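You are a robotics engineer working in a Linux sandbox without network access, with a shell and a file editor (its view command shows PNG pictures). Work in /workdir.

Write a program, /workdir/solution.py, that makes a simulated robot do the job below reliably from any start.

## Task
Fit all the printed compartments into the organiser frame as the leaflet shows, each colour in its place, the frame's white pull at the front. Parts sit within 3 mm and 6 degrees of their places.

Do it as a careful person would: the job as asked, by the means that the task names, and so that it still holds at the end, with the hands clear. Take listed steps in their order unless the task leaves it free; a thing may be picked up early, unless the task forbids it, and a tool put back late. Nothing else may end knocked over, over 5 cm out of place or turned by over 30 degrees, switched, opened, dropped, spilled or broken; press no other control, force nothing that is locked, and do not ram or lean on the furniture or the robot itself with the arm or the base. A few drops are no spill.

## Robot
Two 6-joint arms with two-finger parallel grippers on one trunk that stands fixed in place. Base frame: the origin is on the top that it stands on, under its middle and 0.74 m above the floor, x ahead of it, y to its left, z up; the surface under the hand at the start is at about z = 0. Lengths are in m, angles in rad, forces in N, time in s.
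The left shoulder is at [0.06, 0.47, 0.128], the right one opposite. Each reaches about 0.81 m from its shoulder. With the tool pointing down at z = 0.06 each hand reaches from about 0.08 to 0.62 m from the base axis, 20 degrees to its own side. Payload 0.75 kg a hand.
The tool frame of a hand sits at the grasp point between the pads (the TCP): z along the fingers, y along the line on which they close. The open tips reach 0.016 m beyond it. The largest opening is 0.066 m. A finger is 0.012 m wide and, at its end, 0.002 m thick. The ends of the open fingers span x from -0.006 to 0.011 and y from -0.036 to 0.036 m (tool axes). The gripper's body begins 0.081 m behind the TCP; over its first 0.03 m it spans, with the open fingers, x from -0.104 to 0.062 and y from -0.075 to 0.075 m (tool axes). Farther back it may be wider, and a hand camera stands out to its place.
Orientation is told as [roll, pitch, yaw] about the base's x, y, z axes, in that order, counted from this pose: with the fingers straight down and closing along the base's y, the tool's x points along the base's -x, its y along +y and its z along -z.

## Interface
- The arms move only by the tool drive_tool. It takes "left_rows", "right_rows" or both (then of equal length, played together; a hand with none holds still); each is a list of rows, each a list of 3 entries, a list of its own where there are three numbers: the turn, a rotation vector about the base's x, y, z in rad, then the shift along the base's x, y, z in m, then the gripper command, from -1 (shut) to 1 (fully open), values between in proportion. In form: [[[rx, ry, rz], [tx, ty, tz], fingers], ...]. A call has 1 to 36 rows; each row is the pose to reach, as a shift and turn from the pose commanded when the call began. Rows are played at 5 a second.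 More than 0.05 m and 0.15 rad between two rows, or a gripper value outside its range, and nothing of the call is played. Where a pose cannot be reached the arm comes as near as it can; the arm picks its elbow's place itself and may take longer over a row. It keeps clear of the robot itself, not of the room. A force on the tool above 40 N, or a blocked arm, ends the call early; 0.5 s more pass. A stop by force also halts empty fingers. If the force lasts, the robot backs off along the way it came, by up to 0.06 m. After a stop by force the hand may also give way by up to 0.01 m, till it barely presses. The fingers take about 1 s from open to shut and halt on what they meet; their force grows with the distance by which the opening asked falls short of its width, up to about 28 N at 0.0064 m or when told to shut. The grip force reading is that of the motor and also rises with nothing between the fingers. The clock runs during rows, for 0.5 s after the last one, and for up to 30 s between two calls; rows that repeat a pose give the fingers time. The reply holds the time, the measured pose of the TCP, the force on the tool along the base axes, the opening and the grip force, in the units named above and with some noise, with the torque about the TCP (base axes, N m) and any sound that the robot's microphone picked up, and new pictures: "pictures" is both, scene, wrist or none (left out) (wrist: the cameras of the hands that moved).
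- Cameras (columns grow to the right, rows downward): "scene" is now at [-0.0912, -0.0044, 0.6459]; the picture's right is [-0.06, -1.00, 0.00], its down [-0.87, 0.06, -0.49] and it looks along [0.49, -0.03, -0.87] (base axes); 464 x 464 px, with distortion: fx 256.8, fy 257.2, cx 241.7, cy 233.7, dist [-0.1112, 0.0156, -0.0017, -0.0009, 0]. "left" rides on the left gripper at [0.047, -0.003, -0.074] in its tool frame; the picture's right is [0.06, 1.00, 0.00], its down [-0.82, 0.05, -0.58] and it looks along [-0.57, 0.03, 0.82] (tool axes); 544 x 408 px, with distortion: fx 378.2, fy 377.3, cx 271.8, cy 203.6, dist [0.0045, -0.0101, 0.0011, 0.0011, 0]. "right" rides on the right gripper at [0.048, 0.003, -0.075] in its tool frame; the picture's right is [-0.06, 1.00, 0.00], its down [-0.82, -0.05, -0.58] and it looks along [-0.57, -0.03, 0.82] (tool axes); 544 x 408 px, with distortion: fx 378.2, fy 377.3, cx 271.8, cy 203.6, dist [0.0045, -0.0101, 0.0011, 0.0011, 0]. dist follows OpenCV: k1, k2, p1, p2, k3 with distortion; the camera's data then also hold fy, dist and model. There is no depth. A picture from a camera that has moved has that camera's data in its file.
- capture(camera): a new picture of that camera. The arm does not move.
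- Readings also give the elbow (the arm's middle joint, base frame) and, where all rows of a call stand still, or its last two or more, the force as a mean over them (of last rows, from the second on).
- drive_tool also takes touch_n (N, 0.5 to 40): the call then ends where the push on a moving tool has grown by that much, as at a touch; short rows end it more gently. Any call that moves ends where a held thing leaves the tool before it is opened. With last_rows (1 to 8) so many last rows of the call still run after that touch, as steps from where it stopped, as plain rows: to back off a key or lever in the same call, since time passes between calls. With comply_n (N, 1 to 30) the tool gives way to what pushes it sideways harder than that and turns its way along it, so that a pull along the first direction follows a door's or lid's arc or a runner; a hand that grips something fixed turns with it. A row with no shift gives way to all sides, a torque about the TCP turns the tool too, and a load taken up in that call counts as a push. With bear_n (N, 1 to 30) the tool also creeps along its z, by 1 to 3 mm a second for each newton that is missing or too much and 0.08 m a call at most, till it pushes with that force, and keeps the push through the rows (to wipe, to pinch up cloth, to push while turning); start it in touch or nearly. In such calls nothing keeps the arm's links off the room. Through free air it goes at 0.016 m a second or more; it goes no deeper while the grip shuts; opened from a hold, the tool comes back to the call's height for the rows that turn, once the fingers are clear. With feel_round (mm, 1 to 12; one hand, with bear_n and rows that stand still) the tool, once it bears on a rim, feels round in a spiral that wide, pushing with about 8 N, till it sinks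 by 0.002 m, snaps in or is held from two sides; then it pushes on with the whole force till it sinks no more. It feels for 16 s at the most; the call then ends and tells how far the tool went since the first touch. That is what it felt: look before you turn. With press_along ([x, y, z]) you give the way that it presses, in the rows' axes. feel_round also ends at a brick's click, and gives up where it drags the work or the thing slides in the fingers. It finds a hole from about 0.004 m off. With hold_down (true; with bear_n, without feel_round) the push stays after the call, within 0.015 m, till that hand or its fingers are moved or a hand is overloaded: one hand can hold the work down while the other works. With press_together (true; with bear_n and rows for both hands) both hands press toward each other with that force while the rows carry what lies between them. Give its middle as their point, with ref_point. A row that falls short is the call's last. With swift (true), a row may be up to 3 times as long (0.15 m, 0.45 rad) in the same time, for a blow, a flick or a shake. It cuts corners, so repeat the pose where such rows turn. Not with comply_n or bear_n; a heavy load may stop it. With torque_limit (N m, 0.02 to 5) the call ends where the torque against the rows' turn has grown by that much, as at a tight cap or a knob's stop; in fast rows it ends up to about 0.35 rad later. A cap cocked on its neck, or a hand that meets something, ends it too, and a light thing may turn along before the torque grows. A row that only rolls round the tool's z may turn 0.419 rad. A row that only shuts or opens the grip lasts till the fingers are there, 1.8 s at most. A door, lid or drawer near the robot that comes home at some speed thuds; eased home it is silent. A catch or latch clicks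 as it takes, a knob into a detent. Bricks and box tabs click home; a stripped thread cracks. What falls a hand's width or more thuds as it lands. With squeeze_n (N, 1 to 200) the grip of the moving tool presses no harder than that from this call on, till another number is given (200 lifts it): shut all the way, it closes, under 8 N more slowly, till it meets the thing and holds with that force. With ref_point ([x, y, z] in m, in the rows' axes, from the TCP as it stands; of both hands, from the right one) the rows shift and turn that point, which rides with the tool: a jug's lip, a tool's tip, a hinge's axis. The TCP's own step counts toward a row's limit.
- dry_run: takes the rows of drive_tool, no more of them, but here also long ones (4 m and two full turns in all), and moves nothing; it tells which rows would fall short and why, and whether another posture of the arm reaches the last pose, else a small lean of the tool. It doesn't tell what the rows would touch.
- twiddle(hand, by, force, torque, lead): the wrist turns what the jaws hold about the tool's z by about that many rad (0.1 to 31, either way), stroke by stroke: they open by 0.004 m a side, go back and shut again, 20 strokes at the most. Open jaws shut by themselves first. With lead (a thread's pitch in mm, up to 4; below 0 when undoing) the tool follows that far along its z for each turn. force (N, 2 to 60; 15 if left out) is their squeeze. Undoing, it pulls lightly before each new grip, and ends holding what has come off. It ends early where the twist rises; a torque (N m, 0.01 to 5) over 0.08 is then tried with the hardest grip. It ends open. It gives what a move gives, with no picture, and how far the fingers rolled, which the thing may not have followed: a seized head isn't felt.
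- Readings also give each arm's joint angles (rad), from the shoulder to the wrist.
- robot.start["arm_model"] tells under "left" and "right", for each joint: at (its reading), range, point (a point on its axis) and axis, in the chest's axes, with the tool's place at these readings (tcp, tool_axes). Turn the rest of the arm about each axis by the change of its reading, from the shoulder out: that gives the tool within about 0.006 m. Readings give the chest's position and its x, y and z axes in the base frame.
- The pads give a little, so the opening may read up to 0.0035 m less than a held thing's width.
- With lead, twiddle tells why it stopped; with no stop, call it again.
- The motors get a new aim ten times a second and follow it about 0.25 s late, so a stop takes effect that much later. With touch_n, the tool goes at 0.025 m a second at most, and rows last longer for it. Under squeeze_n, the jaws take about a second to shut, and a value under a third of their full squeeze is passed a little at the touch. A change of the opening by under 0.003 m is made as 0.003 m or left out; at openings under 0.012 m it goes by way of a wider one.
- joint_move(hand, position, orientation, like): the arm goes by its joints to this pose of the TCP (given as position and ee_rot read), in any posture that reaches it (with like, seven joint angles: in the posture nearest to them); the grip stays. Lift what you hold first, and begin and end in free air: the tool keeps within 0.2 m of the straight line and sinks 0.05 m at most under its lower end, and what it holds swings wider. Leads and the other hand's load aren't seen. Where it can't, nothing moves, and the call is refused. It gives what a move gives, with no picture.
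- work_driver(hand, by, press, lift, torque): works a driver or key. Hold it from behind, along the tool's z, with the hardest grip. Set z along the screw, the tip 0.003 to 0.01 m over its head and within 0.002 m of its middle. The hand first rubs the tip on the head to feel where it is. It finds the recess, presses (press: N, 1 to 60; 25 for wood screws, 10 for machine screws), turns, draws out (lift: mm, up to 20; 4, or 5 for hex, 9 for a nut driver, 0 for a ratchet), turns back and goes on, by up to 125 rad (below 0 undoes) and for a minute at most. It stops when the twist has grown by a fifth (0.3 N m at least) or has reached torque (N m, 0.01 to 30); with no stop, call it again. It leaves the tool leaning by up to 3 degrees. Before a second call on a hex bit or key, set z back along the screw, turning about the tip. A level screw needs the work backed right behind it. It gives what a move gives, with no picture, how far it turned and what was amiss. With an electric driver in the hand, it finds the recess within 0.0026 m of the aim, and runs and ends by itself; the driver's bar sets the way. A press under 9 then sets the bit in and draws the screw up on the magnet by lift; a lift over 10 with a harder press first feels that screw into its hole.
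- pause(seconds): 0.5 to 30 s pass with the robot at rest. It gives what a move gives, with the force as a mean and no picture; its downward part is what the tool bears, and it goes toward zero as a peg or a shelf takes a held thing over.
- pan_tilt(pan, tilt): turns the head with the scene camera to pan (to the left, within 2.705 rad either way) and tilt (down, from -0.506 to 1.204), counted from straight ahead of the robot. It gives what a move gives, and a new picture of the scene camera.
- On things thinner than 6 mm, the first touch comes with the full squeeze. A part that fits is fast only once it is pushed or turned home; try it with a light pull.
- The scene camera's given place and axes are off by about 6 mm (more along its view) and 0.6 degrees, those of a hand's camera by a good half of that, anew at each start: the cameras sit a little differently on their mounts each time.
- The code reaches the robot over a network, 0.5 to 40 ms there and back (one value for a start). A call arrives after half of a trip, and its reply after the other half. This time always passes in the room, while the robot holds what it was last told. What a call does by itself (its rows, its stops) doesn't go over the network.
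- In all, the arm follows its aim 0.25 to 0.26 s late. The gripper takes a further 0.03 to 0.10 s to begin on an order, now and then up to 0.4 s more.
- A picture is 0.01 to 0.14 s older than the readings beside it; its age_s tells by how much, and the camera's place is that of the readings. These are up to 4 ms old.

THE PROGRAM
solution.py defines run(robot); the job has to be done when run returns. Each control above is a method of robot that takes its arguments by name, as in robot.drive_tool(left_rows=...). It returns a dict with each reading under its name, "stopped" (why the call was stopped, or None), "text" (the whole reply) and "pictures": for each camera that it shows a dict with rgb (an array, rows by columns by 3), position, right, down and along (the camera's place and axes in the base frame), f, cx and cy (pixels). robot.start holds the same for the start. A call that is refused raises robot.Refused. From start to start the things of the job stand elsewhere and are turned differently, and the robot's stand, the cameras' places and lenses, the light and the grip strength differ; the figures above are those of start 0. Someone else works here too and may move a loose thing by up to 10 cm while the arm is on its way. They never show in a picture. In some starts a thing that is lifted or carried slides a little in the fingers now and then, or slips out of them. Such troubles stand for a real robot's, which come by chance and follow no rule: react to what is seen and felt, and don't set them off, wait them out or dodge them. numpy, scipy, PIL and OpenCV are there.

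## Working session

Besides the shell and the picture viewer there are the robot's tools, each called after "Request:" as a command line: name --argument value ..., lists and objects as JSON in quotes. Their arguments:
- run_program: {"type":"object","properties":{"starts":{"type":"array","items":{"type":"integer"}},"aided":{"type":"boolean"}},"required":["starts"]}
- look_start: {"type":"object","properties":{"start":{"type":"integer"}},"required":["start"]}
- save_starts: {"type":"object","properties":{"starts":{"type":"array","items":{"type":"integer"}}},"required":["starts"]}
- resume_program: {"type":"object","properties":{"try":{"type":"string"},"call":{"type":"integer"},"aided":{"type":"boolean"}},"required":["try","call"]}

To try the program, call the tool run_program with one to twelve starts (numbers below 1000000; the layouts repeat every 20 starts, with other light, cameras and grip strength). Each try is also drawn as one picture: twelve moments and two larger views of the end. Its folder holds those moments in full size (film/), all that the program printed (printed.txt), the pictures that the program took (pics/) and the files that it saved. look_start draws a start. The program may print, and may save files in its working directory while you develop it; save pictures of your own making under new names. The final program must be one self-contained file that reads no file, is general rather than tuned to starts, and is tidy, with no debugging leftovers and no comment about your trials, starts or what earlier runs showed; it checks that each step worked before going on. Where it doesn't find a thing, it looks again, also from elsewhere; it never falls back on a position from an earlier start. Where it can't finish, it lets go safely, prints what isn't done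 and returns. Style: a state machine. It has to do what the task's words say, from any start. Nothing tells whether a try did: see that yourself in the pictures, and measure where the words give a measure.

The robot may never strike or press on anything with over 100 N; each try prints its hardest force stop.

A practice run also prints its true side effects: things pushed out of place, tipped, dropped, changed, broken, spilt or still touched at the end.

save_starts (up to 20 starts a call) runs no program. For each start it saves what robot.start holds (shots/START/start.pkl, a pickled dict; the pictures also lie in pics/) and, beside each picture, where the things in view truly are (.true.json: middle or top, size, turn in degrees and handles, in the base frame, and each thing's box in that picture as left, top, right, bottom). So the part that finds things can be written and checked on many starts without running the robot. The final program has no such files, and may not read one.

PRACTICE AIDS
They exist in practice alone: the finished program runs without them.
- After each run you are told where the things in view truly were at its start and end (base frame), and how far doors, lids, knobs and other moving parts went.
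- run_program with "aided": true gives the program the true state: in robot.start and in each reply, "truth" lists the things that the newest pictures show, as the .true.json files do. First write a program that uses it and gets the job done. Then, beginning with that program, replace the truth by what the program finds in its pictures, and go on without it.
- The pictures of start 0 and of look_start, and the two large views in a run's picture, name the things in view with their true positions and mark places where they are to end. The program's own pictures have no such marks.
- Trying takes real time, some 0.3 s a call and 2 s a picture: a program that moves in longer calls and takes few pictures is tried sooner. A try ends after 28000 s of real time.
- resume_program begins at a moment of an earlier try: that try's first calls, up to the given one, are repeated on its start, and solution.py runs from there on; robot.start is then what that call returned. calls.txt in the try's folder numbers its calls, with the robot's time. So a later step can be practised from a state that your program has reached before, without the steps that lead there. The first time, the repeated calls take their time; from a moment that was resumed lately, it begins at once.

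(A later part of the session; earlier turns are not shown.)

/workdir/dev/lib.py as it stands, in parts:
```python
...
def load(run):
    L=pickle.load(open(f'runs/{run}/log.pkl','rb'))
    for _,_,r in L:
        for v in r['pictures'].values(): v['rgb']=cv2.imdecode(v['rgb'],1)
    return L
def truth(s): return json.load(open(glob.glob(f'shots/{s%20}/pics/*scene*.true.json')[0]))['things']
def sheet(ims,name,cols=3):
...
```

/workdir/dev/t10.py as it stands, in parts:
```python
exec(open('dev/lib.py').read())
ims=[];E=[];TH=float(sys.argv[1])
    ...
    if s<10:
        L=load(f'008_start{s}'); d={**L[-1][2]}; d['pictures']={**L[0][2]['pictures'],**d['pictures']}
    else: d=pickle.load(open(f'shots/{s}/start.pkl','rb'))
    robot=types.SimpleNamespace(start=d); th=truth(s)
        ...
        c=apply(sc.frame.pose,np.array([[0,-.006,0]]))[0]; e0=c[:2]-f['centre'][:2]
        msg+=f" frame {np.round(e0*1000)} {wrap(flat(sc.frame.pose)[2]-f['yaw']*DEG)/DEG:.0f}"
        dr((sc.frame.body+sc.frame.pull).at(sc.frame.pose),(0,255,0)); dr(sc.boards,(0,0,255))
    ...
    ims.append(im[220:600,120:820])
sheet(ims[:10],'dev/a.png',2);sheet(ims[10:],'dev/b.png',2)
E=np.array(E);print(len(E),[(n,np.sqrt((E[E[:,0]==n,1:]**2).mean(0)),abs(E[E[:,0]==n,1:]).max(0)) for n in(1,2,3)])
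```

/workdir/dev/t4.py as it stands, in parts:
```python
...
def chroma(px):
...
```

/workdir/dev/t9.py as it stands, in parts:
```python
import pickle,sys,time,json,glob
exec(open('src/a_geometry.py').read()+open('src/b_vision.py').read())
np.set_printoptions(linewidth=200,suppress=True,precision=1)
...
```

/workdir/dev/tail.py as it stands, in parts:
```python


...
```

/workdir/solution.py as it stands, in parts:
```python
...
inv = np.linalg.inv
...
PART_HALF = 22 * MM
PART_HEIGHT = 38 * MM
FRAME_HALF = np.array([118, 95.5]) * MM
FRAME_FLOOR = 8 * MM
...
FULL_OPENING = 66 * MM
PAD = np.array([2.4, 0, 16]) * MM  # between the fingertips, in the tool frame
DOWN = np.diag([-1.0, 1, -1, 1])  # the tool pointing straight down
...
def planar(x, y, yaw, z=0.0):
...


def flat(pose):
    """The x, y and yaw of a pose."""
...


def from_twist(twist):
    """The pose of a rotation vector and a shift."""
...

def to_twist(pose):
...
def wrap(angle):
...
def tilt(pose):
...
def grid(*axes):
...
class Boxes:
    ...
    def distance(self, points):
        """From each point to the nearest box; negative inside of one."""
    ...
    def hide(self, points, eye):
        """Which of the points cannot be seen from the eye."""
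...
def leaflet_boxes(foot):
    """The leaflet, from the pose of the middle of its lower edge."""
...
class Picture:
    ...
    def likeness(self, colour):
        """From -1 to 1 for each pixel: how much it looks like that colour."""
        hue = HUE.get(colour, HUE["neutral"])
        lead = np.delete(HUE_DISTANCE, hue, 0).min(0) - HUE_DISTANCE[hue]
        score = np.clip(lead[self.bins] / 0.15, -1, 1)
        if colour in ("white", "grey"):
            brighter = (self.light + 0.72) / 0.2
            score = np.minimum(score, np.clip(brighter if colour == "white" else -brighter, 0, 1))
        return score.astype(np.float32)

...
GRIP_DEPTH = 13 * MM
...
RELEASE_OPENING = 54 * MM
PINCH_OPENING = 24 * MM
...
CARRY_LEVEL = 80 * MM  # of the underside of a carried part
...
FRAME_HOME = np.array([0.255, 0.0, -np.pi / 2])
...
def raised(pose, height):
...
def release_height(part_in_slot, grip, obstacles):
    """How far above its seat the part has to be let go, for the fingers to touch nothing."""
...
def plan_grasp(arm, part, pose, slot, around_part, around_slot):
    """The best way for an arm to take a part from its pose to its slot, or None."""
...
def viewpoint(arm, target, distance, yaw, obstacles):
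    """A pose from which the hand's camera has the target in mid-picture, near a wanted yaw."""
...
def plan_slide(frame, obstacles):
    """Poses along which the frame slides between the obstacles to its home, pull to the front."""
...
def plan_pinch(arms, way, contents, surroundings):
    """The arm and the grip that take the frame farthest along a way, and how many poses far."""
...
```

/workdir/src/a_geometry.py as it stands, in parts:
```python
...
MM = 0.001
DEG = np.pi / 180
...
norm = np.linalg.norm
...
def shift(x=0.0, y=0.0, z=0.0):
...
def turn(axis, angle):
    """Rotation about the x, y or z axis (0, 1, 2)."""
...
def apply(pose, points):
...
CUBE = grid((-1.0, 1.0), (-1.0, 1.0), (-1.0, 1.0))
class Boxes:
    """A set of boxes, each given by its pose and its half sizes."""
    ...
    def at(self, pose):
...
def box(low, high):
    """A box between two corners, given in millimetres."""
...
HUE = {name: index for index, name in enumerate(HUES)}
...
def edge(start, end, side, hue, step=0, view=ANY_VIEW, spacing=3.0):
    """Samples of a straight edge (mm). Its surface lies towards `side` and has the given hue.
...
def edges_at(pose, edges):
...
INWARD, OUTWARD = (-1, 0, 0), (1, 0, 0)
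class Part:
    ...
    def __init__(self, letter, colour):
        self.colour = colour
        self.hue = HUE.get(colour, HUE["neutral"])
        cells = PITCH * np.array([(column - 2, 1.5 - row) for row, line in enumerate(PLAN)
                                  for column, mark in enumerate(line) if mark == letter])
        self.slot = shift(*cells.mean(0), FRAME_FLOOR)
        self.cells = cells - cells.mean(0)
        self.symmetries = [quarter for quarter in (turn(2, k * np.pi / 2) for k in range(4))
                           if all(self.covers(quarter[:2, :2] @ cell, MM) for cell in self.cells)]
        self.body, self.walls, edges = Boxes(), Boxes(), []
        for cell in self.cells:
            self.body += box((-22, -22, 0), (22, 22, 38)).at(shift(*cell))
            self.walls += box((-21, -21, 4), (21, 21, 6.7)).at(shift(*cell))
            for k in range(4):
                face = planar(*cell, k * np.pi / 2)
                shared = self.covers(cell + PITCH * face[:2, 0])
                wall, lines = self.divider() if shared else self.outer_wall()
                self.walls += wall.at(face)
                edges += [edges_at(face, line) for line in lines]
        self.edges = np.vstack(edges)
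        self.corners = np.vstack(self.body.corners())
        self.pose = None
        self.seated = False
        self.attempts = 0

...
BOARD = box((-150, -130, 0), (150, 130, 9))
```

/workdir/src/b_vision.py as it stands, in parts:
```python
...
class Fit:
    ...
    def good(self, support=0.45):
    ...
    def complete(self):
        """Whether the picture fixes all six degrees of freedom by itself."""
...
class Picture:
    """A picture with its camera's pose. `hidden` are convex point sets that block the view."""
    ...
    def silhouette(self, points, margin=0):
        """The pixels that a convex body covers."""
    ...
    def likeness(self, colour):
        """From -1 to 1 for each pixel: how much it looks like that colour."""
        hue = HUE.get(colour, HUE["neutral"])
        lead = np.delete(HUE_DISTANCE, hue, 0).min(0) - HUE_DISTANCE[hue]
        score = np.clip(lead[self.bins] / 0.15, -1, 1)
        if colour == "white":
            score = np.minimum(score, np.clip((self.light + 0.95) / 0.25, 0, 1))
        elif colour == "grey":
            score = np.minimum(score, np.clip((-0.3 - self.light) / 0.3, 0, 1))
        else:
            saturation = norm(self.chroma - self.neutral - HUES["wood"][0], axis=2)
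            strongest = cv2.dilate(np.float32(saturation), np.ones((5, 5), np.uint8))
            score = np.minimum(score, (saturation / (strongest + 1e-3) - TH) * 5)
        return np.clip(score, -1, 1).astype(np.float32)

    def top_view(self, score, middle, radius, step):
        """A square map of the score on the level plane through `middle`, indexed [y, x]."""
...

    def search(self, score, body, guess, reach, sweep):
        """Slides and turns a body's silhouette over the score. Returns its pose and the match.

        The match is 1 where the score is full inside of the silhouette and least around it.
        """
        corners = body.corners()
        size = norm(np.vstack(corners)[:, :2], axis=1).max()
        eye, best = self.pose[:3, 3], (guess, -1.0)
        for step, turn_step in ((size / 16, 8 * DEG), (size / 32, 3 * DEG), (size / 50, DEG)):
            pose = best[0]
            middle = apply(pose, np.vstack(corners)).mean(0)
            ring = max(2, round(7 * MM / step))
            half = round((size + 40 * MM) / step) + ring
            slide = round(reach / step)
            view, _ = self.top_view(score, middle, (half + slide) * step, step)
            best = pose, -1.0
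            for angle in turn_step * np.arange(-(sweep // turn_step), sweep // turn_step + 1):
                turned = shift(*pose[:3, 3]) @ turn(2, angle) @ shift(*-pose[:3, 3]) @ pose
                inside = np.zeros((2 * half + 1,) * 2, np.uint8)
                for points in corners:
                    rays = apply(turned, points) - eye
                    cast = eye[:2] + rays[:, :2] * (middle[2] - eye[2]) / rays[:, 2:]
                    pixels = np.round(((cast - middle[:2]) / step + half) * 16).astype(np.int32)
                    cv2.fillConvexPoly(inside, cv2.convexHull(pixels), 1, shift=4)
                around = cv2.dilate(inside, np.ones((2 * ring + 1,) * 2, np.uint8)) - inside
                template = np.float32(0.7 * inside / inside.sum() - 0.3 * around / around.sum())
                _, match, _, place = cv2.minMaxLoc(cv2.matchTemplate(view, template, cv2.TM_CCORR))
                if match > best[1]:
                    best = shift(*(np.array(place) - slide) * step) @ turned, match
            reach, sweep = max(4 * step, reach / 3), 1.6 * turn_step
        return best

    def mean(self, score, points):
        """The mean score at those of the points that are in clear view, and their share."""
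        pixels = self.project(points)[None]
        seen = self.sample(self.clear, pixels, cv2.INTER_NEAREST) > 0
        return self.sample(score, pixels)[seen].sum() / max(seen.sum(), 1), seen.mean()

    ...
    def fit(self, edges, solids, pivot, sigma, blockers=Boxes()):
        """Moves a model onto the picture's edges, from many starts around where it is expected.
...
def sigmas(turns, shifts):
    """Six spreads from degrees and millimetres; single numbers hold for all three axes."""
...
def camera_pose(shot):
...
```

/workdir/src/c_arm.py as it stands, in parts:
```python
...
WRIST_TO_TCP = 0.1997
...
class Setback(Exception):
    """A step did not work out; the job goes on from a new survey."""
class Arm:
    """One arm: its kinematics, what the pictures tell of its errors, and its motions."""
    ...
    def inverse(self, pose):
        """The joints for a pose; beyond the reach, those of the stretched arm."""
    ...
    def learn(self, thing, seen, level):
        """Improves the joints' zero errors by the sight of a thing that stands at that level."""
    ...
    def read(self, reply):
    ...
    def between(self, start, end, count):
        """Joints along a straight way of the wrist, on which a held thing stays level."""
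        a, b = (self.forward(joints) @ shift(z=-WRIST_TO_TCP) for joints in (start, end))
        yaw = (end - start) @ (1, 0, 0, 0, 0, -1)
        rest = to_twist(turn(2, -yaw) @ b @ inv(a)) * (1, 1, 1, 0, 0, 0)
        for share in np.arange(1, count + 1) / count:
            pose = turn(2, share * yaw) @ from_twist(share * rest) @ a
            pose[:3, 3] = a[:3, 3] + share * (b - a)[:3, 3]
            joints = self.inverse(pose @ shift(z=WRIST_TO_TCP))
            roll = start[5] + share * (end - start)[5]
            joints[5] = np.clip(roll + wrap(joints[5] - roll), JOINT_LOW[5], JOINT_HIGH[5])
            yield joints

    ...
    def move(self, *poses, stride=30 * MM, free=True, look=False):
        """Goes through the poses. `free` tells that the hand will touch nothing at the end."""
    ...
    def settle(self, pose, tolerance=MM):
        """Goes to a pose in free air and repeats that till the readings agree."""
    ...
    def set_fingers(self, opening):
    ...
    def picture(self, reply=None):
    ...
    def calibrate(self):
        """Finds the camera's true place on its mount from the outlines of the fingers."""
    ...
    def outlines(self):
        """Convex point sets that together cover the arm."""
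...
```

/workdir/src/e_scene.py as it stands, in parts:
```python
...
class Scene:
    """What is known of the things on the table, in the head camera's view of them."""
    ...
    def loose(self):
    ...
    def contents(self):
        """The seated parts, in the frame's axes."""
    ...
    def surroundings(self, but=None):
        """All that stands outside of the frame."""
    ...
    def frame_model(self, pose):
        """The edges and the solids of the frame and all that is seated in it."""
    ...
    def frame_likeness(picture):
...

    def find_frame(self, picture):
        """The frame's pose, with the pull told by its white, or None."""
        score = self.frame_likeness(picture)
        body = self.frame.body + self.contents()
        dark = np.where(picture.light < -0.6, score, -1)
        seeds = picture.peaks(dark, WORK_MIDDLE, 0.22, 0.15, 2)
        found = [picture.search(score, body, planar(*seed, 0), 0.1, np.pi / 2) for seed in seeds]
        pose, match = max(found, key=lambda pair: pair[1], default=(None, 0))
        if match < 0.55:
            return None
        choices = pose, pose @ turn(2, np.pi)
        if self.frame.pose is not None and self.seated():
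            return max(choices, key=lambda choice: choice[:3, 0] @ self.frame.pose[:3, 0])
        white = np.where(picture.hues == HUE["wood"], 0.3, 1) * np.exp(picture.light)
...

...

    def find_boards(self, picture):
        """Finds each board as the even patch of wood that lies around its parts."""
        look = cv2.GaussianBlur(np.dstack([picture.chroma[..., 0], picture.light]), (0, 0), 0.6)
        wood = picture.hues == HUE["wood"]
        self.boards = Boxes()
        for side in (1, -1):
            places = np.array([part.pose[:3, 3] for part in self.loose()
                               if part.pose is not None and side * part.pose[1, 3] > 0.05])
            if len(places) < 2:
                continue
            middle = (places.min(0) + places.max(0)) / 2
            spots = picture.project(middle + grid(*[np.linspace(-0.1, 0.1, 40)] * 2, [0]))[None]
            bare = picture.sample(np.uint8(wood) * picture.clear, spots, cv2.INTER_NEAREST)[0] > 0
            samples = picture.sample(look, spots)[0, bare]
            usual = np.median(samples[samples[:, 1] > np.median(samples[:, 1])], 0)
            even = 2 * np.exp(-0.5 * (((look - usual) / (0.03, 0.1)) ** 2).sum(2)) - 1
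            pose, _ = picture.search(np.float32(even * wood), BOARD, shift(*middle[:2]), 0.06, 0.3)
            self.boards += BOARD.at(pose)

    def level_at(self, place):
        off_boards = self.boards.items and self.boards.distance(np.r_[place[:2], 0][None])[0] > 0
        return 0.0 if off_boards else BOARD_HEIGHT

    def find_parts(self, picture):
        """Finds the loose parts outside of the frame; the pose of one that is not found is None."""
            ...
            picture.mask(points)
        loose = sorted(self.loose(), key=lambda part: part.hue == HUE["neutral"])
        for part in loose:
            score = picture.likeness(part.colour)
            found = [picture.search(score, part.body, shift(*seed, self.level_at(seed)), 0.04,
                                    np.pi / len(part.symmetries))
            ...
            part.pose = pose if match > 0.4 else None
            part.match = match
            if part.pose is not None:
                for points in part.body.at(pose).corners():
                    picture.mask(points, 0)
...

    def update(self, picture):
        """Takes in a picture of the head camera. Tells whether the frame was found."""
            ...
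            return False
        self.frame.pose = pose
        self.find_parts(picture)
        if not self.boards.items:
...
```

```bash
cd /workdir && python - <<'E'
s=open('src/b_vision.py').read()
a=s.index('        else:\n            saturation'); b=s.index("        return np.clip(score, -1, 1)")
s=s[:a]+s[b:]
s=s.replace("        return np.clip(score, -1, 1).astype(np.float32)","        return score.astype(np.float32)")
a=s.index('    def search('); b=s.index("    def mean(")
s=s[:a]+'''    def search(self, score, body, guess, reach, sweep):
        """Slides and turns a body's silhouette over the score. Returns its pose and the match.

        The match is 1 where the score is full inside of the silhouette and least around it.
        """
        corners = body.corners()
        size = norm(np.vstack(corners)[:, :2], axis=1).max()
        eye, pose = self.pose[:3, 3], guess
        for step, turn_step in ((size / 16, 8 * DEG), (size / 32, 3 * DEG), (size / 50, DEG)):
            middle = apply(pose, np.vstack(corners)).mean(0)
            ring = max(2, round(6 * MM / step))
            half = round((size + 40 * MM) / step) + ring
            slide = round(reach / step)
            view, _ = self.top_view(score, middle, (half + slide) * step, step)
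            results = []
            for angle in turn_step * np.arange(-(sweep // turn_step), sweep // turn_step + 1):
                turned = shift(*pose[:3, 3]) @ turn(2, angle) @ shift(*-pose[:3, 3]) @ pose
                inside = np.zeros((2 * half + 1,) * 2, np.float32)
                for points in corners:
                    rays = apply(turned, points) - eye
                    cast = eye[:2] + rays[:, :2] * (middle[2] - eye[2]) / rays[:, 2:]
                    pixels = np.round(((cast - middle[:2]) / step + half) * 16).astype(np.int32)
                    cv2.fillConvexPoly(inside, cv2.convexHull(pixels), 1, shift=4)
                around = 0.3 * (cv2.dilate(inside, np.ones((2 * ring + 1,) * 2, np.uint8)) - inside)
                response = cv2.matchTemplate(view, inside - around, cv2.TM_CCORR) - around.sum()
                _, total, _, place = cv2.minMaxLoc(response)
                results.append((total, shift(*(np.array(place) - slide) * step) @ turned,
                                total / max(inside.sum(), 1)))
            _, pose, match = max(results, key=lambda result: result[0])
            reach, sweep = max(4 * step, reach / 3), 1.6 * turn_step
        return pose, match

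'''+s[b:]
open('src/b_vision.py','w').write(s)
s=open('src/a_geometry.py').read()
s=s.replace("self.body, self.walls, edges = Boxes(), Boxes(), []","self.body, self.core, self.walls, edges = Boxes(), Boxes(), Boxes(), []")
s=s.replace("            self.walls += box((-21, -21, 4)","            self.core += box((-21.5, -21.5, 4), (21.5, 21.5, 38)).at(shift(*cell))\n            self.walls += box((-21, -21, 4)")
open('src/a_geometry.py','w').write(s)
s=open('src/e_scene.py').read()
s=s.replace("picture.search(score, part.body,","picture.search(score, part.core,")
s=s.replace("""        self.frame.pose = pose
""","""        fit = picture.fit(*self.frame_model(pose), pose, sigmas((0, 0, 1.5), (5, 5, 0)))
        self.frame.pose = fit.motion @ pose
        self.fs=fit.support
""")
open('src/e_scene.py','w').write(s)
s=open('dev/t10.py').read()
s=s.replace('msg+=f" frame ','msg+=f" {sc.fs:.2f} frame ')
open('dev/t10.py','w').write(s)
E
python dev/t10.py 0.5 v
```

```text
0 True t2.0  0.77 frame [-4. -2.] 0 B[10.  1.] 0 B[8. 0.] 0 T62 O66 B65 R63 Y73 V61 G58 W67 P73 Z73 A63
1 True t2.0  0.92 frame [ 2. 17.] 1 B[ 6. 11.] 0 B[ 9. -2.] 0 T58 O72 B64 R58 Y74 V62 G54 W59 P71 Z70 A63
2 True t2.1  0.93 frame [-3. -1.] 0 B[9. 6.] 0 B[ 8. -3.] -1 T65 O77 B60 R67 Y77 V67 G59 W62 P68 Z76 A66
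3 True t2.0  0.95 frame [12.  4.] -0 B[5. 9.] 3 B[10. -5.] 0 T67 O78 B63 R73 Y81 V67 G65 W61 P72 Z81 A68
4 True t2.0  0.87 frame [ 9. 12.] -0 B[10. 34.] 0 B[ 4. -3.] -1 T62 O75 B64 R65 Y81 V58 G62 W57 P72 Z71 A65
5 True t2.0  0.93 frame [-3. -4.] -0 B[31.  4.] 1 B[ 9. -2.] -1 T66 O69 B67 R70 Y77 V67 G63 W63 P78 Z73 A65
6 True t2.1  0.82 frame [16.  3.] 1 B[4. 7.] 2 B[ 7. -6.] 0 T79 O82 B74 R75 Y85 V78 G72 W65 P84 Z84 A69
7 True t2.1  0.91 frame [-7. -1.] -0 B[4. 5.] 2 B[ 9. -5.] -1 T68 O68 B66 R69 Y78 V69 G65 W66 P72 Z73 A72
8 True t2.0  0.92 frame [1. 2.] 0 B[10.  3.] 0 B[ 7. -1.] 0 T66 O73 B67 R63 Y77 V69 G62 W56 P74 Z76 A67
9 True t2.0  0.89 frame [19.  3.] 0 B[3. 8.] 0 B[ 5. -6.] 0 T72 O72 B71 R71 Y81 V70 G69 W66 P70 Z78 A69
10 True t2.1  0.94 frame [3. 1.] 1 B[2. 5.] 2 B[11. -2.] 0 T67 O69 B68 R68 Y78 V66 G61 W68 P79 Z73 A74
11 True t2.0  0.88 frame [-2.  6.] 1 B[8. 4.] 1 B[10. -3.] 0 T16 O69 B58 R57 Y75 V68 G58 W41 P70 Z68 A66
12 True t2.0  0.92 frame [-9.  9.] 0 B[107.   1.] -17 B[8. 0.] -1 T6 O75 B68 R46 Y80 V72 G66 W40 P69 Z79 A71
13 True t1.8  0.90 frame [ 3. -2.] -0 B[91. 42.] 15 B[ 7. -1.] 0 T61 O13 B59 R53 Y74 V66 G50 W51 P69 Z68 A72
14 True t1.8  0.89 frame [ 1. -4.] 0 B[23. 17.] 10 B[ 6. -1.] -1 T62 O66 B58 R56 Y68 V59 G52 W52 P68 Z68 A69
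15 True t1.9  0.93 frame [8. 2.] 0 B[ 8. 11.] 2 B[ 3. -6.] 0 T67 O72 B66 R60 Y73 V66 G61 W62 P67 Z72 A74
16 True t1.8  0.89 frame [8. 3.] 0 B[20. 21.] 10 B[12. -5.] 0 T56 O2 B58 R58 Y68 V60 G50 W53 P77 Z65 A60
17 True t1.9  0.90 frame [ 9. -8.] 0 B[25. 20.] 11 B[ 9. -1.] -1 T60 O61 B65 R58 Y72 V66 G57 W60 P73 Z70 A74
18 True t2.0  0.91 frame [-8.  6.] -0 B[ 6. 33.] 1 B[ 7. -2.] 1 T65 O56 B65 R65 Y76 V69 G65 W65 P77 Z76 A74
19 True t1.6  0.92 frame [ 4. -2.] 0 B[ 66. 109.] 3 B[ 8. -3.] -1 T64 O0 B66 R14 Y81 V60 G62 W42 P30 Z74 A70
110 [(1, array([2.1, 4. , 7.7]), array([ 5.6,  8. , 19. ])), (2, array([3.2, 4.3, 4.1]), array([6. , 7.2, 8. ])), (3, array([3.2, 5. , 2.5]), array([ 8., 10.,  6.]))]
```

```bash
cd /workdir && cat > dev/t11.py <<'E'
exec(open('dev/lib.py').read())
ims=[]
for s in (4,5,1,7):
    L=load(f'008_start{s}'); sh=L[-1][2]['pictures']['scene']; p=Picture(sh,camera_pose(sh))
    g=lambda x:cv2.resize(np.repeat(np.clip(128+x,0,255).astype('u1')[...,None],3,2)[150:290,70:420],None,fx=1.6,fy=1.6,interpolation=cv2.INTER_CUBIC)
    ims+=[g((p.chroma[...,0]-p.neutral[0]-.34)*600),g((p.chroma[...,1]-p.neutral[1]-.05)*3000),g(p.light*500)]
sheet(ims,'dev/a.png',3)
E
python dev/t11.py
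```

```text
(no output)
```

View /workdir/dev/a.png

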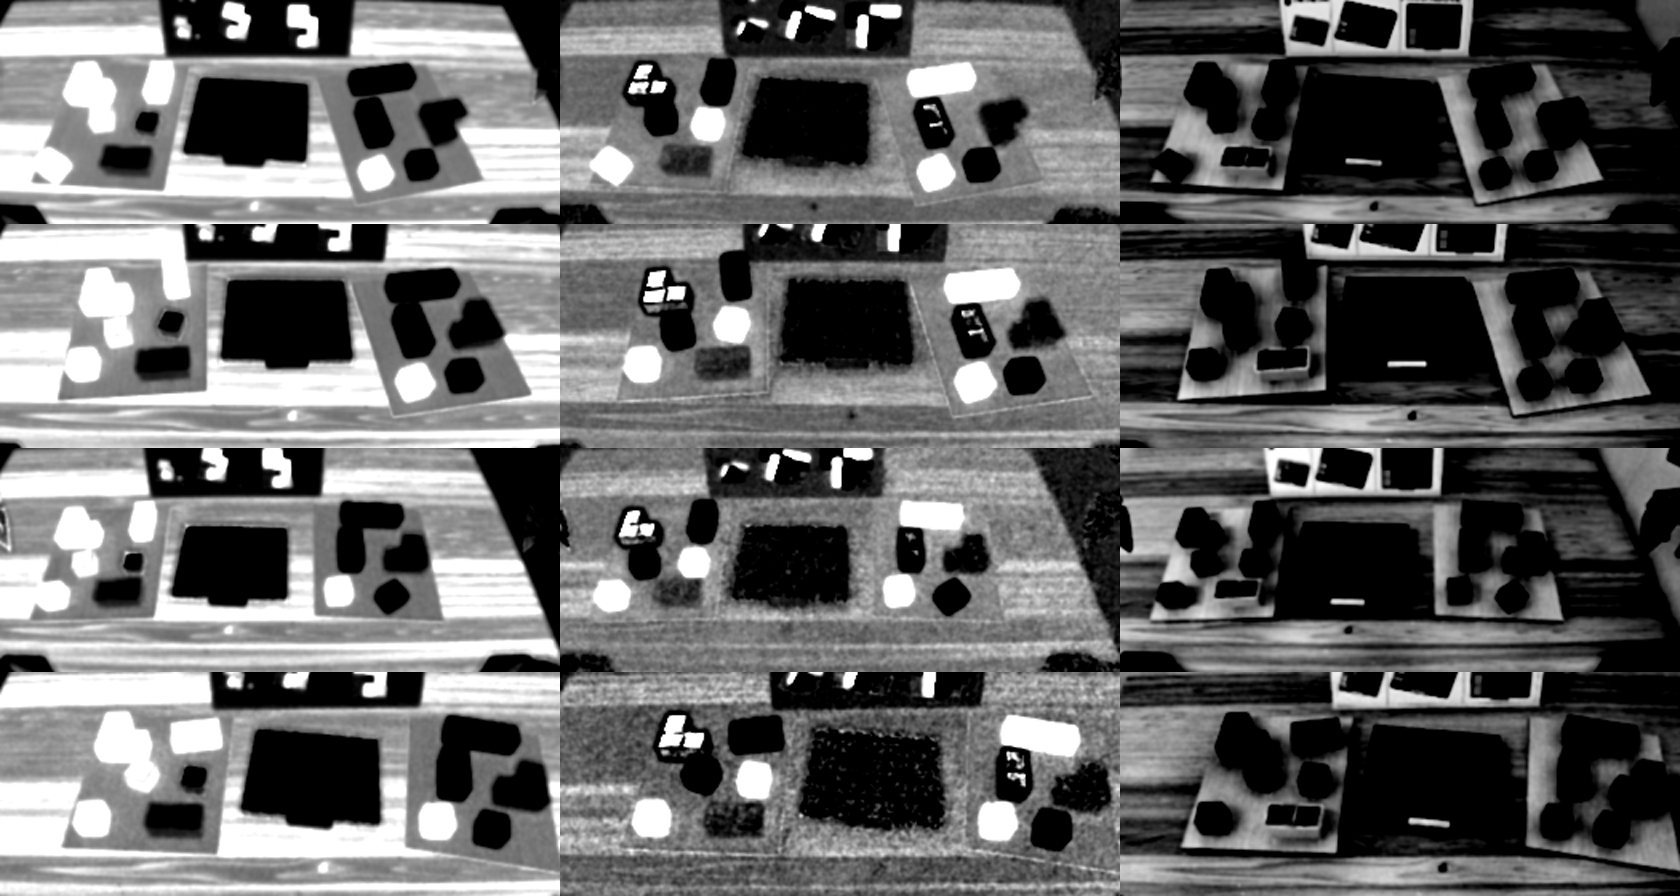

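```bash
cd /workdir && python - <<'E'
s=open('src/e_scene.py').read()
a=s.index('    def find_boards('); b=s.index("    def level_at(")
s=s[:a]+'''    def find_boards(self, picture):
        """Finds each board as the even, pale patch of wood that lies around its parts."""
        wood = picture.hues == HUE["wood"]
        redness = picture.chroma[..., 0]
        for side in (1, -1):
            places = np.array([part.pose[:3, 3] for part in self.loose()
                               if part.pose is not None and side * part.pose[1, 3] > 0.05])
            if len(places) < 2:
                continue
            middle = (places.min(0) + places.max(0)) / 2
            patch = picture.silhouette(middle + 0.1 * CUBE * (1, 1, 0)) & picture.clear & wood
            even = np.clip((np.median(redness[patch > 0]) + 0.04 - redness) / 0.03, -1, 1)
            score = np.float32(np.where(wood & (picture.clear > 0), even, 0.5))
            whole = Picture(picture.shot, picture.pose, neutral=picture.neutral)
            pose, _ = whole.search(score, BOARD, shift(*middle[:2]), 0.05, 0.3)
            fit = picture.fit(edges_at(pose, BOARD_EDGES), Boxes(), pose, sigmas((0, 0, 3), (12, 12, 0)))
            if fit.good(0.35):
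                self.boards += BOARD.at(fit.motion @ pose)
            self.fs=fit.support

'''+s[b:]
open('src/e_scene.py','w').write(s)
s=open('src/a_geometry.py').read()
s+='''BOARD_EDGES = np.vstack([
    edges_at(turn(2, k * np.pi / 2), edge((a, -b, 9), (a, b, 9), INWARD, HUE["wood"], 1))
    for k, (a, b) in enumerate(2 * [(150, 130), (130, 150)])])
'''
open('src/a_geometry.py','w').write(s)
E
python dev/t10.py 0.5 v | cut -c1-75
```

```text
0 True t2.2  0.80 frame [-4. -2.] 0 B[ 3. -2.] 1 B[4. 3.] -0 T62 O66 B65 R6
1 True t2.1  0.89 frame [ 2. 17.] 1 B[0. 4.] -0 B[ 0. -3.] -0 T58 O72 B64 R
2 True t2.3  0.91 frame [-3. -1.] 0 B[1. 2.] 0 B[ 1. -2.] 1 T65 O77 B60 R67
3 True t2.2  0.87 frame [12.  4.] -0 B[-2.  4.] 1 B[ 2. -3.] 1 T67 O78 B63 
4 True t2.1  0.91 frame [ 9. 12.] -0 B[0. 3.] -0 B[-3. -2.] -1 T62 O75 B64 
5 True t2.2  0.88 frame [-3. -4.] -0 B[ 2. -0.] -0 B[1. 1.] 0 T66 O69 B67 R
6 True t2.3  0.68 frame [16.  3.] 1 B[-5.  5.] 0 B[-1. -5.] 0 T79 O82 B74 R
7 True t2.3  0.91 frame [-7. -1.] -0 B[1. 1.] 0 B[ 1. -2.] 0 T68 O68 B66 R6
8 True t2.3  0.86 frame [1. 2.] 0 B[1. 1.] -0 B[-0.  1.] 0 T66 O73 B67 R63 
9 True t2.6  0.80 frame [19.  3.] 0 B[-4.  4.] 0 B[ 0. -4.] 0 T72 O72 B71 R
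10 True t3.6  0.92 frame [3. 1.] 1 B[-4. -2.] 1 B[ 6. -1.] 1 T67 O69 B68 R6
11 True t2.8  0.92 frame [-2.  6.] 1 B[ 0. -0.] 1 B[3. 0.] -0 T16 O69 B58 R
12 True t2.2  0.88 frame [-9.  9.] 0 B[1. 2.] 0 B[2. 1.] 0 T6 O75 B68 R46 Y
13 True t2.2  0.93 frame [ 3. -2.] -0 B[-0.  2.] -0 B[ 0. -0.] -0 T61 O13 B
14 True t2.5  0.90 frame [ 1. -4.] 0 B[ 4. -1.] -0 B[0. 0.] -0 T62 O66 B58 
15 True t2.2  0.89 frame [8. 2.] 0 B[-1.  4.] 1 B[-1. -4.] 0 T67 O72 B66 R6
16 True t2.1  0.94 frame [8. 3.] 0 B[-2. -0.] 1 B[ 3. -0.] 0 T56 O2 B58 R58
17 True t2.3  0.94 frame [ 9. -8.] 0 B[-1.  1.] 0 B[ 1. -1.] -0 T60 O61 B65
18 True t2.2  0.86 frame [-8.  6.] -0 B[-0. -0.] 0 B[2. 1.] 1 T65 O56 B65 R
19 True t1.8  0.90 frame [ 4. -2.] 0 B[-1.  0.] 1 B[ 2. -1.] -0 T64 O0 B66 
110 [(1, array([2.1, 4. , 7.7]), array([ 5.6,  8. , 19. ])), (2, array([3.2
```

```bash
cd /workdir && python - <<'E'
s=open('src/e_scene.py').read()
s=s.replace("            self.fs=fit.support\n","").replace("        self.fs=fit.support\n","").replace("            part.match = match\n","")
s=s.replace('''    def find_frame(self, picture):''','''    def frame_agrees(self, picture, pose, blockers):
        """Whether the frame's outline is where the pose has it, and not a cell farther on."""
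        eye = picture.pose[:3, 3]
        bare = np.float32(picture.hues == HUE["wood"])
        dark = np.float32((picture.hues == HUE["neutral"]) & (picture.light < -0.7))
        outer = blockers + (self.frame.body + self.contents()).at(pose) + self.surroundings()
        for k in range(4):
            a, b = np.roll(FRAME_HALF, k)
            along = np.linspace(-b, b, 40) * 0.9
            side = pose @ turn(2, k * np.pi / 2)
            within = apply(side, grid(a - np.arange(10, 35, 5) * MM, along, [FRAME_FLOOR]))
            beyond = apply(side, grid(a + np.arange(10, 40, 5) * MM, along, [12 * MM]))
            for wrong, points, solids in ((bare, within, blockers), (dark, beyond, outer)):
                share, count = picture.mean(wrong, points[~solids.hide(points, eye)])
                if count > 10 and share > 0.5:
                    return False
        return True

    def find_frame(self, picture):''')
s=s.replace("    def find_parts(self, picture):","    def find_parts(self, picture, held):").replace("loose = sorted(self.loose(), key=lambda part: part.hue == HUE[\"neutral\"])","loose = sorted((part for part in self.loose() if part is not held),\n                       key=lambda part: part.hue == HUE[\"neutral\"])")
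s=s.replace("def update(self, picture):","def update(self, picture, held=None):").replace("self.find_parts(picture)","self.find_parts(picture, held)")
open('src/e_scene.py','w').write(s)
s=open('src/b_vision.py').read()
s=s.replace('''that are in clear view, and their share."""
''','''that are in clear view, and their number."""
        if not len(points):
            return 0.0, 0
''').replace("max(seen.sum(), 1), seen.mean()","max(seen.sum(), 1), seen.sum()")
open('src/b_vision.py','w').write(s)
s=open('src/c_arm.py').read()
s=s.replace('''            joints = self.inverse(pose @ shift(z=WRIST_TO_TCP))
''','''            pose[2, 3] += WRIST_TO_TCP * (a[2, 2] + share * (b - a)[2, 2] - pose[2, 2])
            joints = self.inverse(pose @ shift(z=WRIST_TO_TCP))
''').replace("Joints along a straight way of the wrist, on which a held thing stays level.","Joints along a way on which the wrist goes straight and a held thing stays level.")
open('src/c_arm.py','w').write(s)
E
cat > src/f_job.py <<'E'


# --------------------------------------------------------------------------------------- job

PARK = (0.27, 0.46, 0.2)
TRAVEL_HEIGHT = 0.10  # of an empty hand
HEAD_POSES = ((0.0, 1.0), (0.25, 0.9), (-0.25, 0.9), (0.0, 1.15))
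MAX_SETBACKS = 40
MAX_SLIDES = 8


def corner_miss(part, offset):
    """The farthest that a corner of the part is off its seat, sideways and upwards."""
    miss = apply(offset, part.corners) - part.corners
    return norm(miss[:, :2], axis=1).max(), miss[:, 2].max()


class Job:
    """The state machine. Each state is a method that returns the next state."""

    def __init__(self, robot):
        self.robot = robot
        self.arms = [Arm(robot, name) for name in ("left", "right")]
        self.scene = Scene()
        self.arm = self.part = self.grasp = None
        self.held = None  # the pose of the held part in the tool frame
        self.seen = None  # the pose of the part, as the hand last saw it
        self.setbacks = self.slides = 0

    def run(self):
        state = self.survey
        while state:
            try:
                state = state()
            except (Setback, self.robot.Refused) as setback:
                print(f"{state.__name__}: {setback}")
                self.setbacks += 1
                state = self.survey if self.setbacks < MAX_SETBACKS else None

    # Moving about

    def lifted(self, arm):
        """The hand's pose, raised till neither it nor its load can touch anything."""
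        height = TRAVEL_HEIGHT - arm.pose[2, 3]
        if self.held is not None and arm is self.arm:
            height = CARRY_LEVEL - apply(arm.pose @ self.held, self.part.corners)[:, 2].min()
        return [raised(arm.pose, height)] if height > 10 * MM else []

    def park(self, arm):
        place = shift(*np.multiply(PARK, (1, arm.side, 1)))
        if norm(arm.pose[:3, 3] - place[:3, 3]) > 0.04:
            arm.move(*self.lifted(arm), place @ DOWN)

    def travel(self, arm, pose, look=False):
        for other in self.arms:
            if other is not arm:
                self.park(other)
        return arm.move(*self.lifted(arm), pose, look=look)

    def holding(self):
        if self.held is not None and abs(self.arm.width - 2 * PART_HALF) > 6 * MM:
            self.held = None
        return self.held is not None

    def check_grip(self):
        if not self.holding():
            raise Setback(f"the {self.part.colour} part has left the fingers")

    # Seeing

    def frame_pose(self, arm):
        return self.scene.frame.pose if arm.bias is None else arm.bias @ self.scene.frame.pose

    def slot_pose(self):
        return self.frame_pose(self.arm) @ self.part.slot @ self.grasp.symmetry

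    def fit_frame(self, arm, picture, pose, blockers=Boxes()):
        """Finds the frame near that pose in a hand's picture."""
        pivot = shift(*arm.pose[:3, 3])
        for sigma in (sigmas(0.8, 2.5), sigmas(1.5, 6)):
            fit = picture.fit(*self.scene.frame_model(pose), pivot, sigma, blockers)
            seen = fit.motion @ pose
            if fit.good() and self.scene.frame_agrees(picture, seen, blockers):
                return seen, fit
        raise Setback("the frame is not where it was")

    def take_in(self, arm, frame, fit):
        """Keeps a sight of the frame, and learns from it of the arm's errors."""
        if fit.complete():
            frame = arm.learn(self.scene.frame, frame, 0.0)
        arm.bias = frame @ inv(self.scene.frame.pose)

    def sight_frame(self, arm):
        """Looks at the whole frame with an empty hand."""
        scene, pose = self.scene, self.frame_pose(arm)
        heading = np.arctan2(*(pose[:2, 3] - arm.shoulder[:2])[::-1])
        view = viewpoint(arm, pose[:3, 3], 0.27, heading, scene.surroundings())
        picture = self.travel(arm, view, look=True)
        pose, _ = picture.search(scene.frame_likeness(picture), scene.frame.body + scene.contents(),
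                                 pose, 25 * MM, 8 * DEG)
        self.take_in(arm, *self.fit_frame(arm, picture, pose))
        arm.neutral = picture.neutral
        return picture

    def fit_part(self, picture, pose, pivot, *spreads, blockers=Boxes()):
        """Finds the part near that pose, trying one spread after the other."""
        for sigma in spreads:
            fit = picture.fit(edges_at(pose, self.part.edges), self.part.walls.at(pose), pivot,
                              sigma, blockers)
            if fit.good(0.55):
                return fit.motion @ pose, fit
        raise Setback(f"the {self.part.colour} part is not where it was")

    def sight_part(self, picture, pose, sigma):
        """Finds the loose part in the hand's picture."""
        self.seen, fit = self.fit_part(picture, pose, pose @ shift(z=PART_HEIGHT), sigma, 2 * sigma)
        if fit.complete():
            self.seen = self.arm.learn(self.part, self.seen, self.part.pose[2, 3])

    def sight_slot(self, picture):
        """Finds the held part and the frame in the hand's picture. Returns the part's offset."""
        arm = self.arm
        self.check_grip()
        frame = self.frame_pose(arm)
        pose, _ = self.fit_part(picture, arm.pose @ self.held, arm.pose @ shift(*PAD),
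                                sigmas((1, 2, 1), (2, 1, 2)), sigmas((3, 10, 3), (7, 2, 7)),
                                blockers=self.scene.frame_model(frame)[1])
        self.held = inv(arm.pose) @ pose
        self.take_in(arm, *self.fit_frame(arm, picture, frame, self.part.walls.at(pose)))
        return inv(self.slot_pose()) @ arm.pose @ self.held

    def over_slot(self, height):
        """The tool's pose that has the held part so high above its seat."""
        return self.slot_pose() @ shift(z=height) @ inv(self.held)

    def plan(self, arm, pose):
        """The arm's best grasp of the part at that pose."""
        scene, frame = self.scene, self.frame_pose(arm)
        tray = (scene.frame.walls + scene.contents()).at(frame)
        nearby = scene.surroundings(self.part).at(shift(*(pose - self.part.pose)[:3, 3]))
        return plan_grasp(arm, self.part, pose, frame @ self.part.slot, nearby + tray,
                          tray + scene.leaflet)

    # States

    def survey(self):
        """Parks both arms and finds everything with the head camera."""
        for arm in sorted(self.arms, key=lambda arm: arm is not self.arm):
            if not (arm is self.arm and self.holding()) and arm.opening < PINCH_OPENING:
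                arm.set_fingers(RELEASE_OPENING if arm.width > PINCH_OPENING else PINCH_OPENING)
            self.park(arm)
        for arm in self.arms:
            if not (arm is self.arm and self.holding()):
                if arm.opening < FULL_OPENING:
                    arm.set_fingers(FULL_OPENING)
                if not arm.calibrated:
                    arm.calibrate()
        hidden = [points for arm in self.arms for points in arm.outlines()]
        held = self.part if self.holding() else None
        if held:
            hidden.append(apply(self.arm.pose @ self.held, held.corners))
        for pan, nod in HEAD_POSES:
            shot = self.robot.pan_tilt(pan=pan, tilt=nod)["pictures"]["scene"]
            picture = Picture(shot, camera_pose(shot), hidden, self.scene.neutral)
            if self.scene.update(picture, held) and all(p.pose is not None for p in self.scene.loose()):
                return self.carry if held else self.choose
        raise Setback("not all things are in sight")

    def choose(self):
        """Picks the next part in the leaflet's order and the arm for it."""
        if not self.scene.loose():
            return self.inspect
        x, _, yaw = flat(self.scene.frame.pose) - FRAME_HOME
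        if self.slides < MAX_SLIDES and (abs(wrap(yaw)) > 10 * DEG or (x > 0.04 and not self.slides)):
            return self.slide_frame
        self.part = self.scene.loose()[0]
        grasps = [grasp for arm in self.arms if (grasp := self.plan(arm, self.part.pose))]
        if not grasps:
            if self.slides < MAX_SLIDES:
                return self.slide_frame
            raise Setback(f"no hand can take the {self.part.colour} part to its place")
        self.grasp = min(grasps, key=lambda grasp: grasp.cost)
        self.arm = self.grasp.arm
        if self.arm.bias is None:
            self.sight_frame(self.arm)
        return self.approach

    def slide_frame(self):
        """Pinches the frame's wall and slides it within reach of both arms, pull to the front."""
        scene = self.scene
        self.slides += 1
        way = plan_slide(scene.frame, scene.surroundings())
        arm, grip, count = plan_pinch(self.arms, way, scene.contents() + scene.frame.pull,
                                      scene.surroundings())
        if arm is None:
            raise Setback("no hand can slide the frame")
        self.arm = arm
        self.sight_frame(arm)
        arm.opening = PINCH_OPENING
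        for height in (70 * MM, 35 * MM):
            picture = self.travel(arm, raised(self.frame_pose(arm) @ grip, height), look=True) \
                if height > 50 * MM else arm.move(raised(self.frame_pose(arm) @ grip, height), look=True)
            self.take_in(arm, *self.fit_frame(arm, picture, self.frame_pose(arm)))
        pinch = self.frame_pose(arm) @ grip
        arm.move(pinch, stride=10 * MM, free=False)
        if (arm.pose - pinch)[2, 3] > 7 * MM:
            raise Setback("the fingers did not get down over the frame's wall")
        arm.set_fingers(0.0)
        if not 2 * MM < arm.width < 9 * MM:
            raise Setback("the fingers missed the frame's wall")
        bias = planar(*flat(pinch @ inv(grip))) @ inv(way[0])
        arm.move(*(bias @ place @ grip for place in way[1:count]), free=False)
        arm.set_fingers(PINCH_OPENING)
        return self.survey

    def approach(self):
        """Looks at the part from above, settles the grasp and brings the open fingers over it."""
        arm, part = self.arm, self.part
        heading = flat(part.pose @ self.grasp.grip @ DOWN)[2]
        view = viewpoint(arm, (part.pose @ shift(z=PART_HEIGHT))[:3, 3], 0.2, heading,
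                         self.scene.surroundings())
        arm.opening = FULL_OPENING
        picture = self.travel(arm, view, look=True)
        pose, match = picture.search(picture.likeness(part.colour), part.core, part.pose, 25 * MM,
                                     np.pi / len(part.symmetries))
        if match < 0.4:
            raise Setback(f"the {part.colour} part is not where it was")
        self.sight_part(picture, pose, sigmas((1.5, 1.5, 3), (2.5, 2.5, 4)))
        self.grasp = self.plan(arm, self.seen)
        if self.grasp is None:
            raise Setback(f"the {arm.name} hand finds no grip on the {part.colour} part")
        arm.opening = self.grasp.opening
        return self.grip

    def grip(self):
        """Goes down around the part and shuts the fingers."""
        arm, part, grip = self.arm, self.part, self.grasp.grip
        above = raised(self.seen @ grip, GRIP_DEPTH + 15 * MM)
        picture = arm.move(raised(above, 25 * MM), above, look=True)
        self.sight_part(picture, self.seen, sigmas(1.5, 3))
        if norm((arm.pose - self.seen @ grip)[:2, 3]) > 2.5 * MM:
            arm.move(raised(self.seen @ grip, GRIP_DEPTH + 6 * MM), stride=10 * MM)
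        arm.move(self.seen @ grip, stride=10 * MM, free=False)
        if (arm.pose - self.seen @ grip)[2, 3] > 6 * MM:
            raise Setback(f"the fingers did not get down around the {part.colour} part")
        arm.set_fingers(0.0)
        miss = to_twist(inv(self.seen @ grip) @ arm.pose) * (0, 1, 0, 1, 0, 1)
        self.held = inv(grip @ from_twist(miss))
        self.check_grip()
        return self.carry

    def carry(self):
        """Takes the part over its place."""
        self.sight_slot(self.travel(self.arm, self.over_slot(CARRY_LEVEL - FRAME_FLOOR), look=True))
        return self.insert

    def insert(self):
        """Lines the part up just above the rims and lowers it as far as the fingers can go."""
        arm, part = self.arm, self.part
        offset = self.sight_slot(arm.move(self.over_slot(PART_HEIGHT + 12 * MM), stride=12 * MM,
                                          look=True))
        print("  hover", to_twist(offset) / sigmas(1, 1))
        arm.settle(self.over_slot(PART_HEIGHT + 4 * MM))
        tray = (self.scene.frame.walls + self.scene.contents()).at(self.frame_pose(arm))
        stop = release_height(self.slot_pose(), inv(self.held), tray)
        halfway = max(stop + 6 * MM, 22 * MM)
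        arm.move(self.over_slot(halfway), stride=6 * MM, free=False)
        if (arm.pose - self.over_slot(halfway))[2, 3] > 7 * MM:
            raise Setback(f"the {part.colour} part has caught on a rim")
        offset = self.sight_slot(arm.move(self.over_slot(stop), stride=6 * MM, free=False, look=True))
        print("  low", round(stop / MM), to_twist(offset) / sigmas(1, 1))
        if corner_miss(part, offset)[0] > 5 * MM or offset[2, 3] > stop + 7 * MM:
            raise Setback(f"the {part.colour} part does not go into its place")
        return self.release

    def release(self):
        """Lets go, rises and checks that the part has sunk into its seat."""
        arm, part = self.arm, self.part
        arm.set_fingers(RELEASE_OPENING)
        self.held = None
        picture = arm.move(raised(arm.pose, 20 * MM), raised(arm.pose, TRAVEL_HEIGHT - arm.pose[2, 3]),
                           stride=15 * MM, look=True)
        slot, frame = self.slot_pose(), self.frame_pose(arm)
        pose, _ = self.fit_part(picture, slot, slot @ shift(z=PART_HEIGHT), sigmas(1.5, 3),
                                sigmas(6, 8), blockers=self.scene.frame_model(frame)[1])
        pose = inv(arm.pose) @ pose
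        self.take_in(arm, *self.fit_frame(arm, picture, frame, part.walls.at(arm.pose @ pose)))
        offset = inv(self.slot_pose()) @ arm.pose @ pose
        print(part.colour, arm.name, "seat", to_twist(offset) / sigmas(1, 1))
        part.seated = True
        return self.choose

    def inspect(self):
        """Checks the filled frame from above and takes the hands clear."""
        for arm in self.arms:
            self.park(arm)


def run(robot):
    np.set_printoptions(precision=1, suppress=True, linewidth=200)
    Job(robot).run()
E
cat > dev/build.sh <<'E'
#!/bin/bash
cd /workdir && cat src/[a-z]_*.py dev/tail.py > solution.py && python -m pyflakes solution.py 2>/dev/null; python -c "import ast;ast.parse(open('solution.py').read())"
E
chmod +x dev/build.sh
cat > dev/t12.py <<'E'
exec(open('dev/lib.py').read())
def true_scene(s):
    th=truth(s); sc=Scene(); f=th[0]
    sc.frame.pose=planar(*f['centre'][:2],f['yaw']*DEG)@shift(0,.006)
    sc.boards=sum((BOARD.at(planar(*b['centre'][:2],(b['yaw']+90)*DEG)) for b in th if 'board' in b['name']),Boxes())
    l=[x for x in th if x['name']=='leaflet'][0]; sc.leaflet=leaflet_boxes(shift(l['centre'][0]-.097,l['centre'][1]))
    return sc
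for s in range(20):
    d=pickle.load(open(f'shots/{s}/start.pkl','rb')); robot=types.SimpleNamespace(start=d); job=Job(robot)
    if s<10:
        sh=load(f'008_start{s}')[-1][2]['pictures']['scene']; sc=job.scene; sc.update(Picture(sh,camera_pose(sh)))
    else: sc=true_scene(s)
    t=time.time(); way=plan_slide(sc.frame,sc.surroundings()); t1=time.time()
    arm,grip,count=plan_pinch(job.arms,way,sc.contents()+sc.frame.pull,sc.surroundings()); t2=time.time()
    out=np.vstack([edge((a,-b,4),(a,b,4),INWARD,0)[:,:3]@turn(2,k*np.pi/2)[:3,:3].T for k,(a,b) in enumerate(2*[(118,95.5),(95.5,118)])])
    cl=[min(sc.boards.distance(apply(w,out)).min(),norm(apply(w,out)[:,:2],axis=1).min()-.055) for w in way]
    print(s,len(way),count,arm and arm.name,grip is not None and grip[:3,3]*1000,flat(way[0])/(MM,MM,DEG),flat(way[-1])/(MM,MM,DEG),'clear %.0f'%(min(cl)*1000),'%.1f %.1f'%(t1-t,t2-t1),end=' ')
    if s<10:
        sc.frame.pose=way[-1]; t=time.time()
        for p in sc.parts:
            job.part=p; g=[g for a in job.arms if (g:=job.plan(a,p.pose))]
            g=min(g,key=lambda g:g.cost) if g else None
            print(g and '%s%.0f/%.0f'%(g.arm.name[0],g.cost,tilt(g.grip@DOWN)/DEG),end=' '); p.seated=True
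        print('%.1f'%(time.time()-t),end='')
    print()
E
python dev/t12.py
```

```text
0 25 25 right [115.5   2.4  31. ] [380.  -45.  -89.6] [260. -40. -90.] clear 10 0.4 3.2 r0/0 l3/0 r2/0 l2/0 l1/0 r1/0 l1/0 l2/0 l0/0 r1/0 r4/0 2.8
1 24 24 left [ 2.4 93.  31. ] [375.   95.  -91.5] [260.  50. -90.] clear 10 0.3 3.3 r0/0 l2/0 r2/0 l2/0 l1/0 r1/0 l1/0 l2/0 l0/0 r2/8 r4/0 2.9
2 37 37 left [ 2.4 93.  31. ] [415.   70.   -8.8] [255.  15. -90.] clear 10 0.5 2.7 r0/0 l3/0 r2/0 l2/0 l1/0 r1/0 l1/0 l2/0 l0/0 r1/0 r4/0 3.2
3 30 30 right [115.5   2.4  31. ] [390.  -45.  -99.1] [255. -15. -90.] clear 10 0.4 3.1 r0/0 l3/0 r2/0 l2/0 l1/0 r2/0 l1/0 l2/0 l0/0 r1/0 r4/0 2.8
4 23 23 left [-115.5    2.4   31. ] [360.   55.  -94.3] [255.  15. -90.] clear 12 0.3 3.2 r0/0 l2/0 r2/0 l2/0 l1/0 r1/0 l1/0 l2/0 l0/0 r1/0 r4/0 3.0
5 33 33 right [115.5   2.4  31. ] [410.  -15.  -90.2] [255. -10. -90.] clear 10 0.4 3.4 r0/0 l3/0 r2/0 l2/0 l1/0 r2/0 l1/0 l2/0 l0/0 r1/0 r4/8 3.0
6 34 34 left [-115.5    2.4   31. ] [420.   25.  -88.1] [255.  10. -90.] clear 12 0.3 3.3 r0/0 l2/0 r2/0 l2/0 l1/0 r1/0 l1/0 l2/0 l0/0 r1/0 r4/0 2.8
7 28 28 right [115.5   2.4  31. ] [385.  -60.  -96.4] [255. -40. -90.] clear 12 0.3 3.1 r0/0 l3/0 r2/0 l2/0 l1/0 r1/0 l1/0 l2/0 l0/0 r1/0 r4/0 3.2
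8 28 28 left [-115.5    2.4   31. ] [390.   35.  -92.7] [255.  25. -90.] clear 12 0.4 3.4 r0/0 l3/0 r2/0 l2/0 l2/0 r2/0 l1/0 l2/0 l0/0 r1/0 r4/0 3.6
9 27 27 left [-115.5    2.4   31. ] [385.   -5.  -97.7] [255.   0. -90.] clear 22 0.3 2.9 r0/0 l3/0 r2/0 l2/0 l1/0 r1/0 l1/0 l2/0 l0/0 r1/0 r4/0 2.9Traceback (most recent call last):
  File "/workdir/dev/t12.py", line 12, in <module>
    else: sc=true_scene(s)
             ~~~~~~~~~~^^^
  File "/workdir/dev/t12.py", line 6, in true_scene
    l=[x for x in th if x['name']=='leaflet'][0]; sc.leaflet=leaflet_boxes(shift(l['centre'][0]-.097,l['centre'][1]))
      ~~~~~~~~~~~~~~~~~~~~~~~~~~~~~~~~~~~~~~~^^^
IndexError: list index out of range
```

```bash
cd /workdir && sed -i "s/l=\[x for x in th if x\['name'\]=='leaflet'\]\[0\]/l=([x for x in th if x['name']=='leaflet']+[dict(centre=[.65,0])])[0]/; s/^for s in range(20):/for s in range(10,20):/" dev/t12.py && python dev/t12.py && dev/build.sh
```

```text
10 22 22 right [-2.4 93.  31. ] [360. -75. -87.] [260. -60. -90.] clear 13 0.3 1.3 
11 27 27 left [-115.5    2.4   31. ] [380.  65. -87.] [255.  45. -90.] clear 11 0.3 1.3 
12 34 34 left [-115.5    2.4   31. ] [415.  85. -91.] [255.  55. -90.] clear 9 0.3 1.5 
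13 21 21 left [-115.5    2.4   31. ] [ 355.   35. -100.] [255.   5. -90.] clear 12 0.3 1.1 
14 24 24 left [-115.5    2.4   31. ] [370.  30. -94.] [255.  10. -90.] clear 9 0.3 1.1 
15 26 26 left [-115.5    2.4   31. ] [385.  70. -85.] [260.  55. -90.] clear 10 0.3 1.2 
16 34 34 left [-115.5    2.4   31. ] [ 415.  -20. -100.] [255.   0. -90.] clear 15 0.3 1.4 
17 14 14 left [ 2.4 93.  31. ] [320.  75. -92.] [260.  55. -90.] clear 12 0.2 0.9 
18 40 40 right [115.5   2.4  31. ] [370.  -5. 180.] [255.   0. -90.] clear 9 0.5 1.2 
19 14 14 left [-115.5    2.4   31. ] [320.  -5. -91.] [255.   0. -90.] clear 28 0.2 0.8 
```

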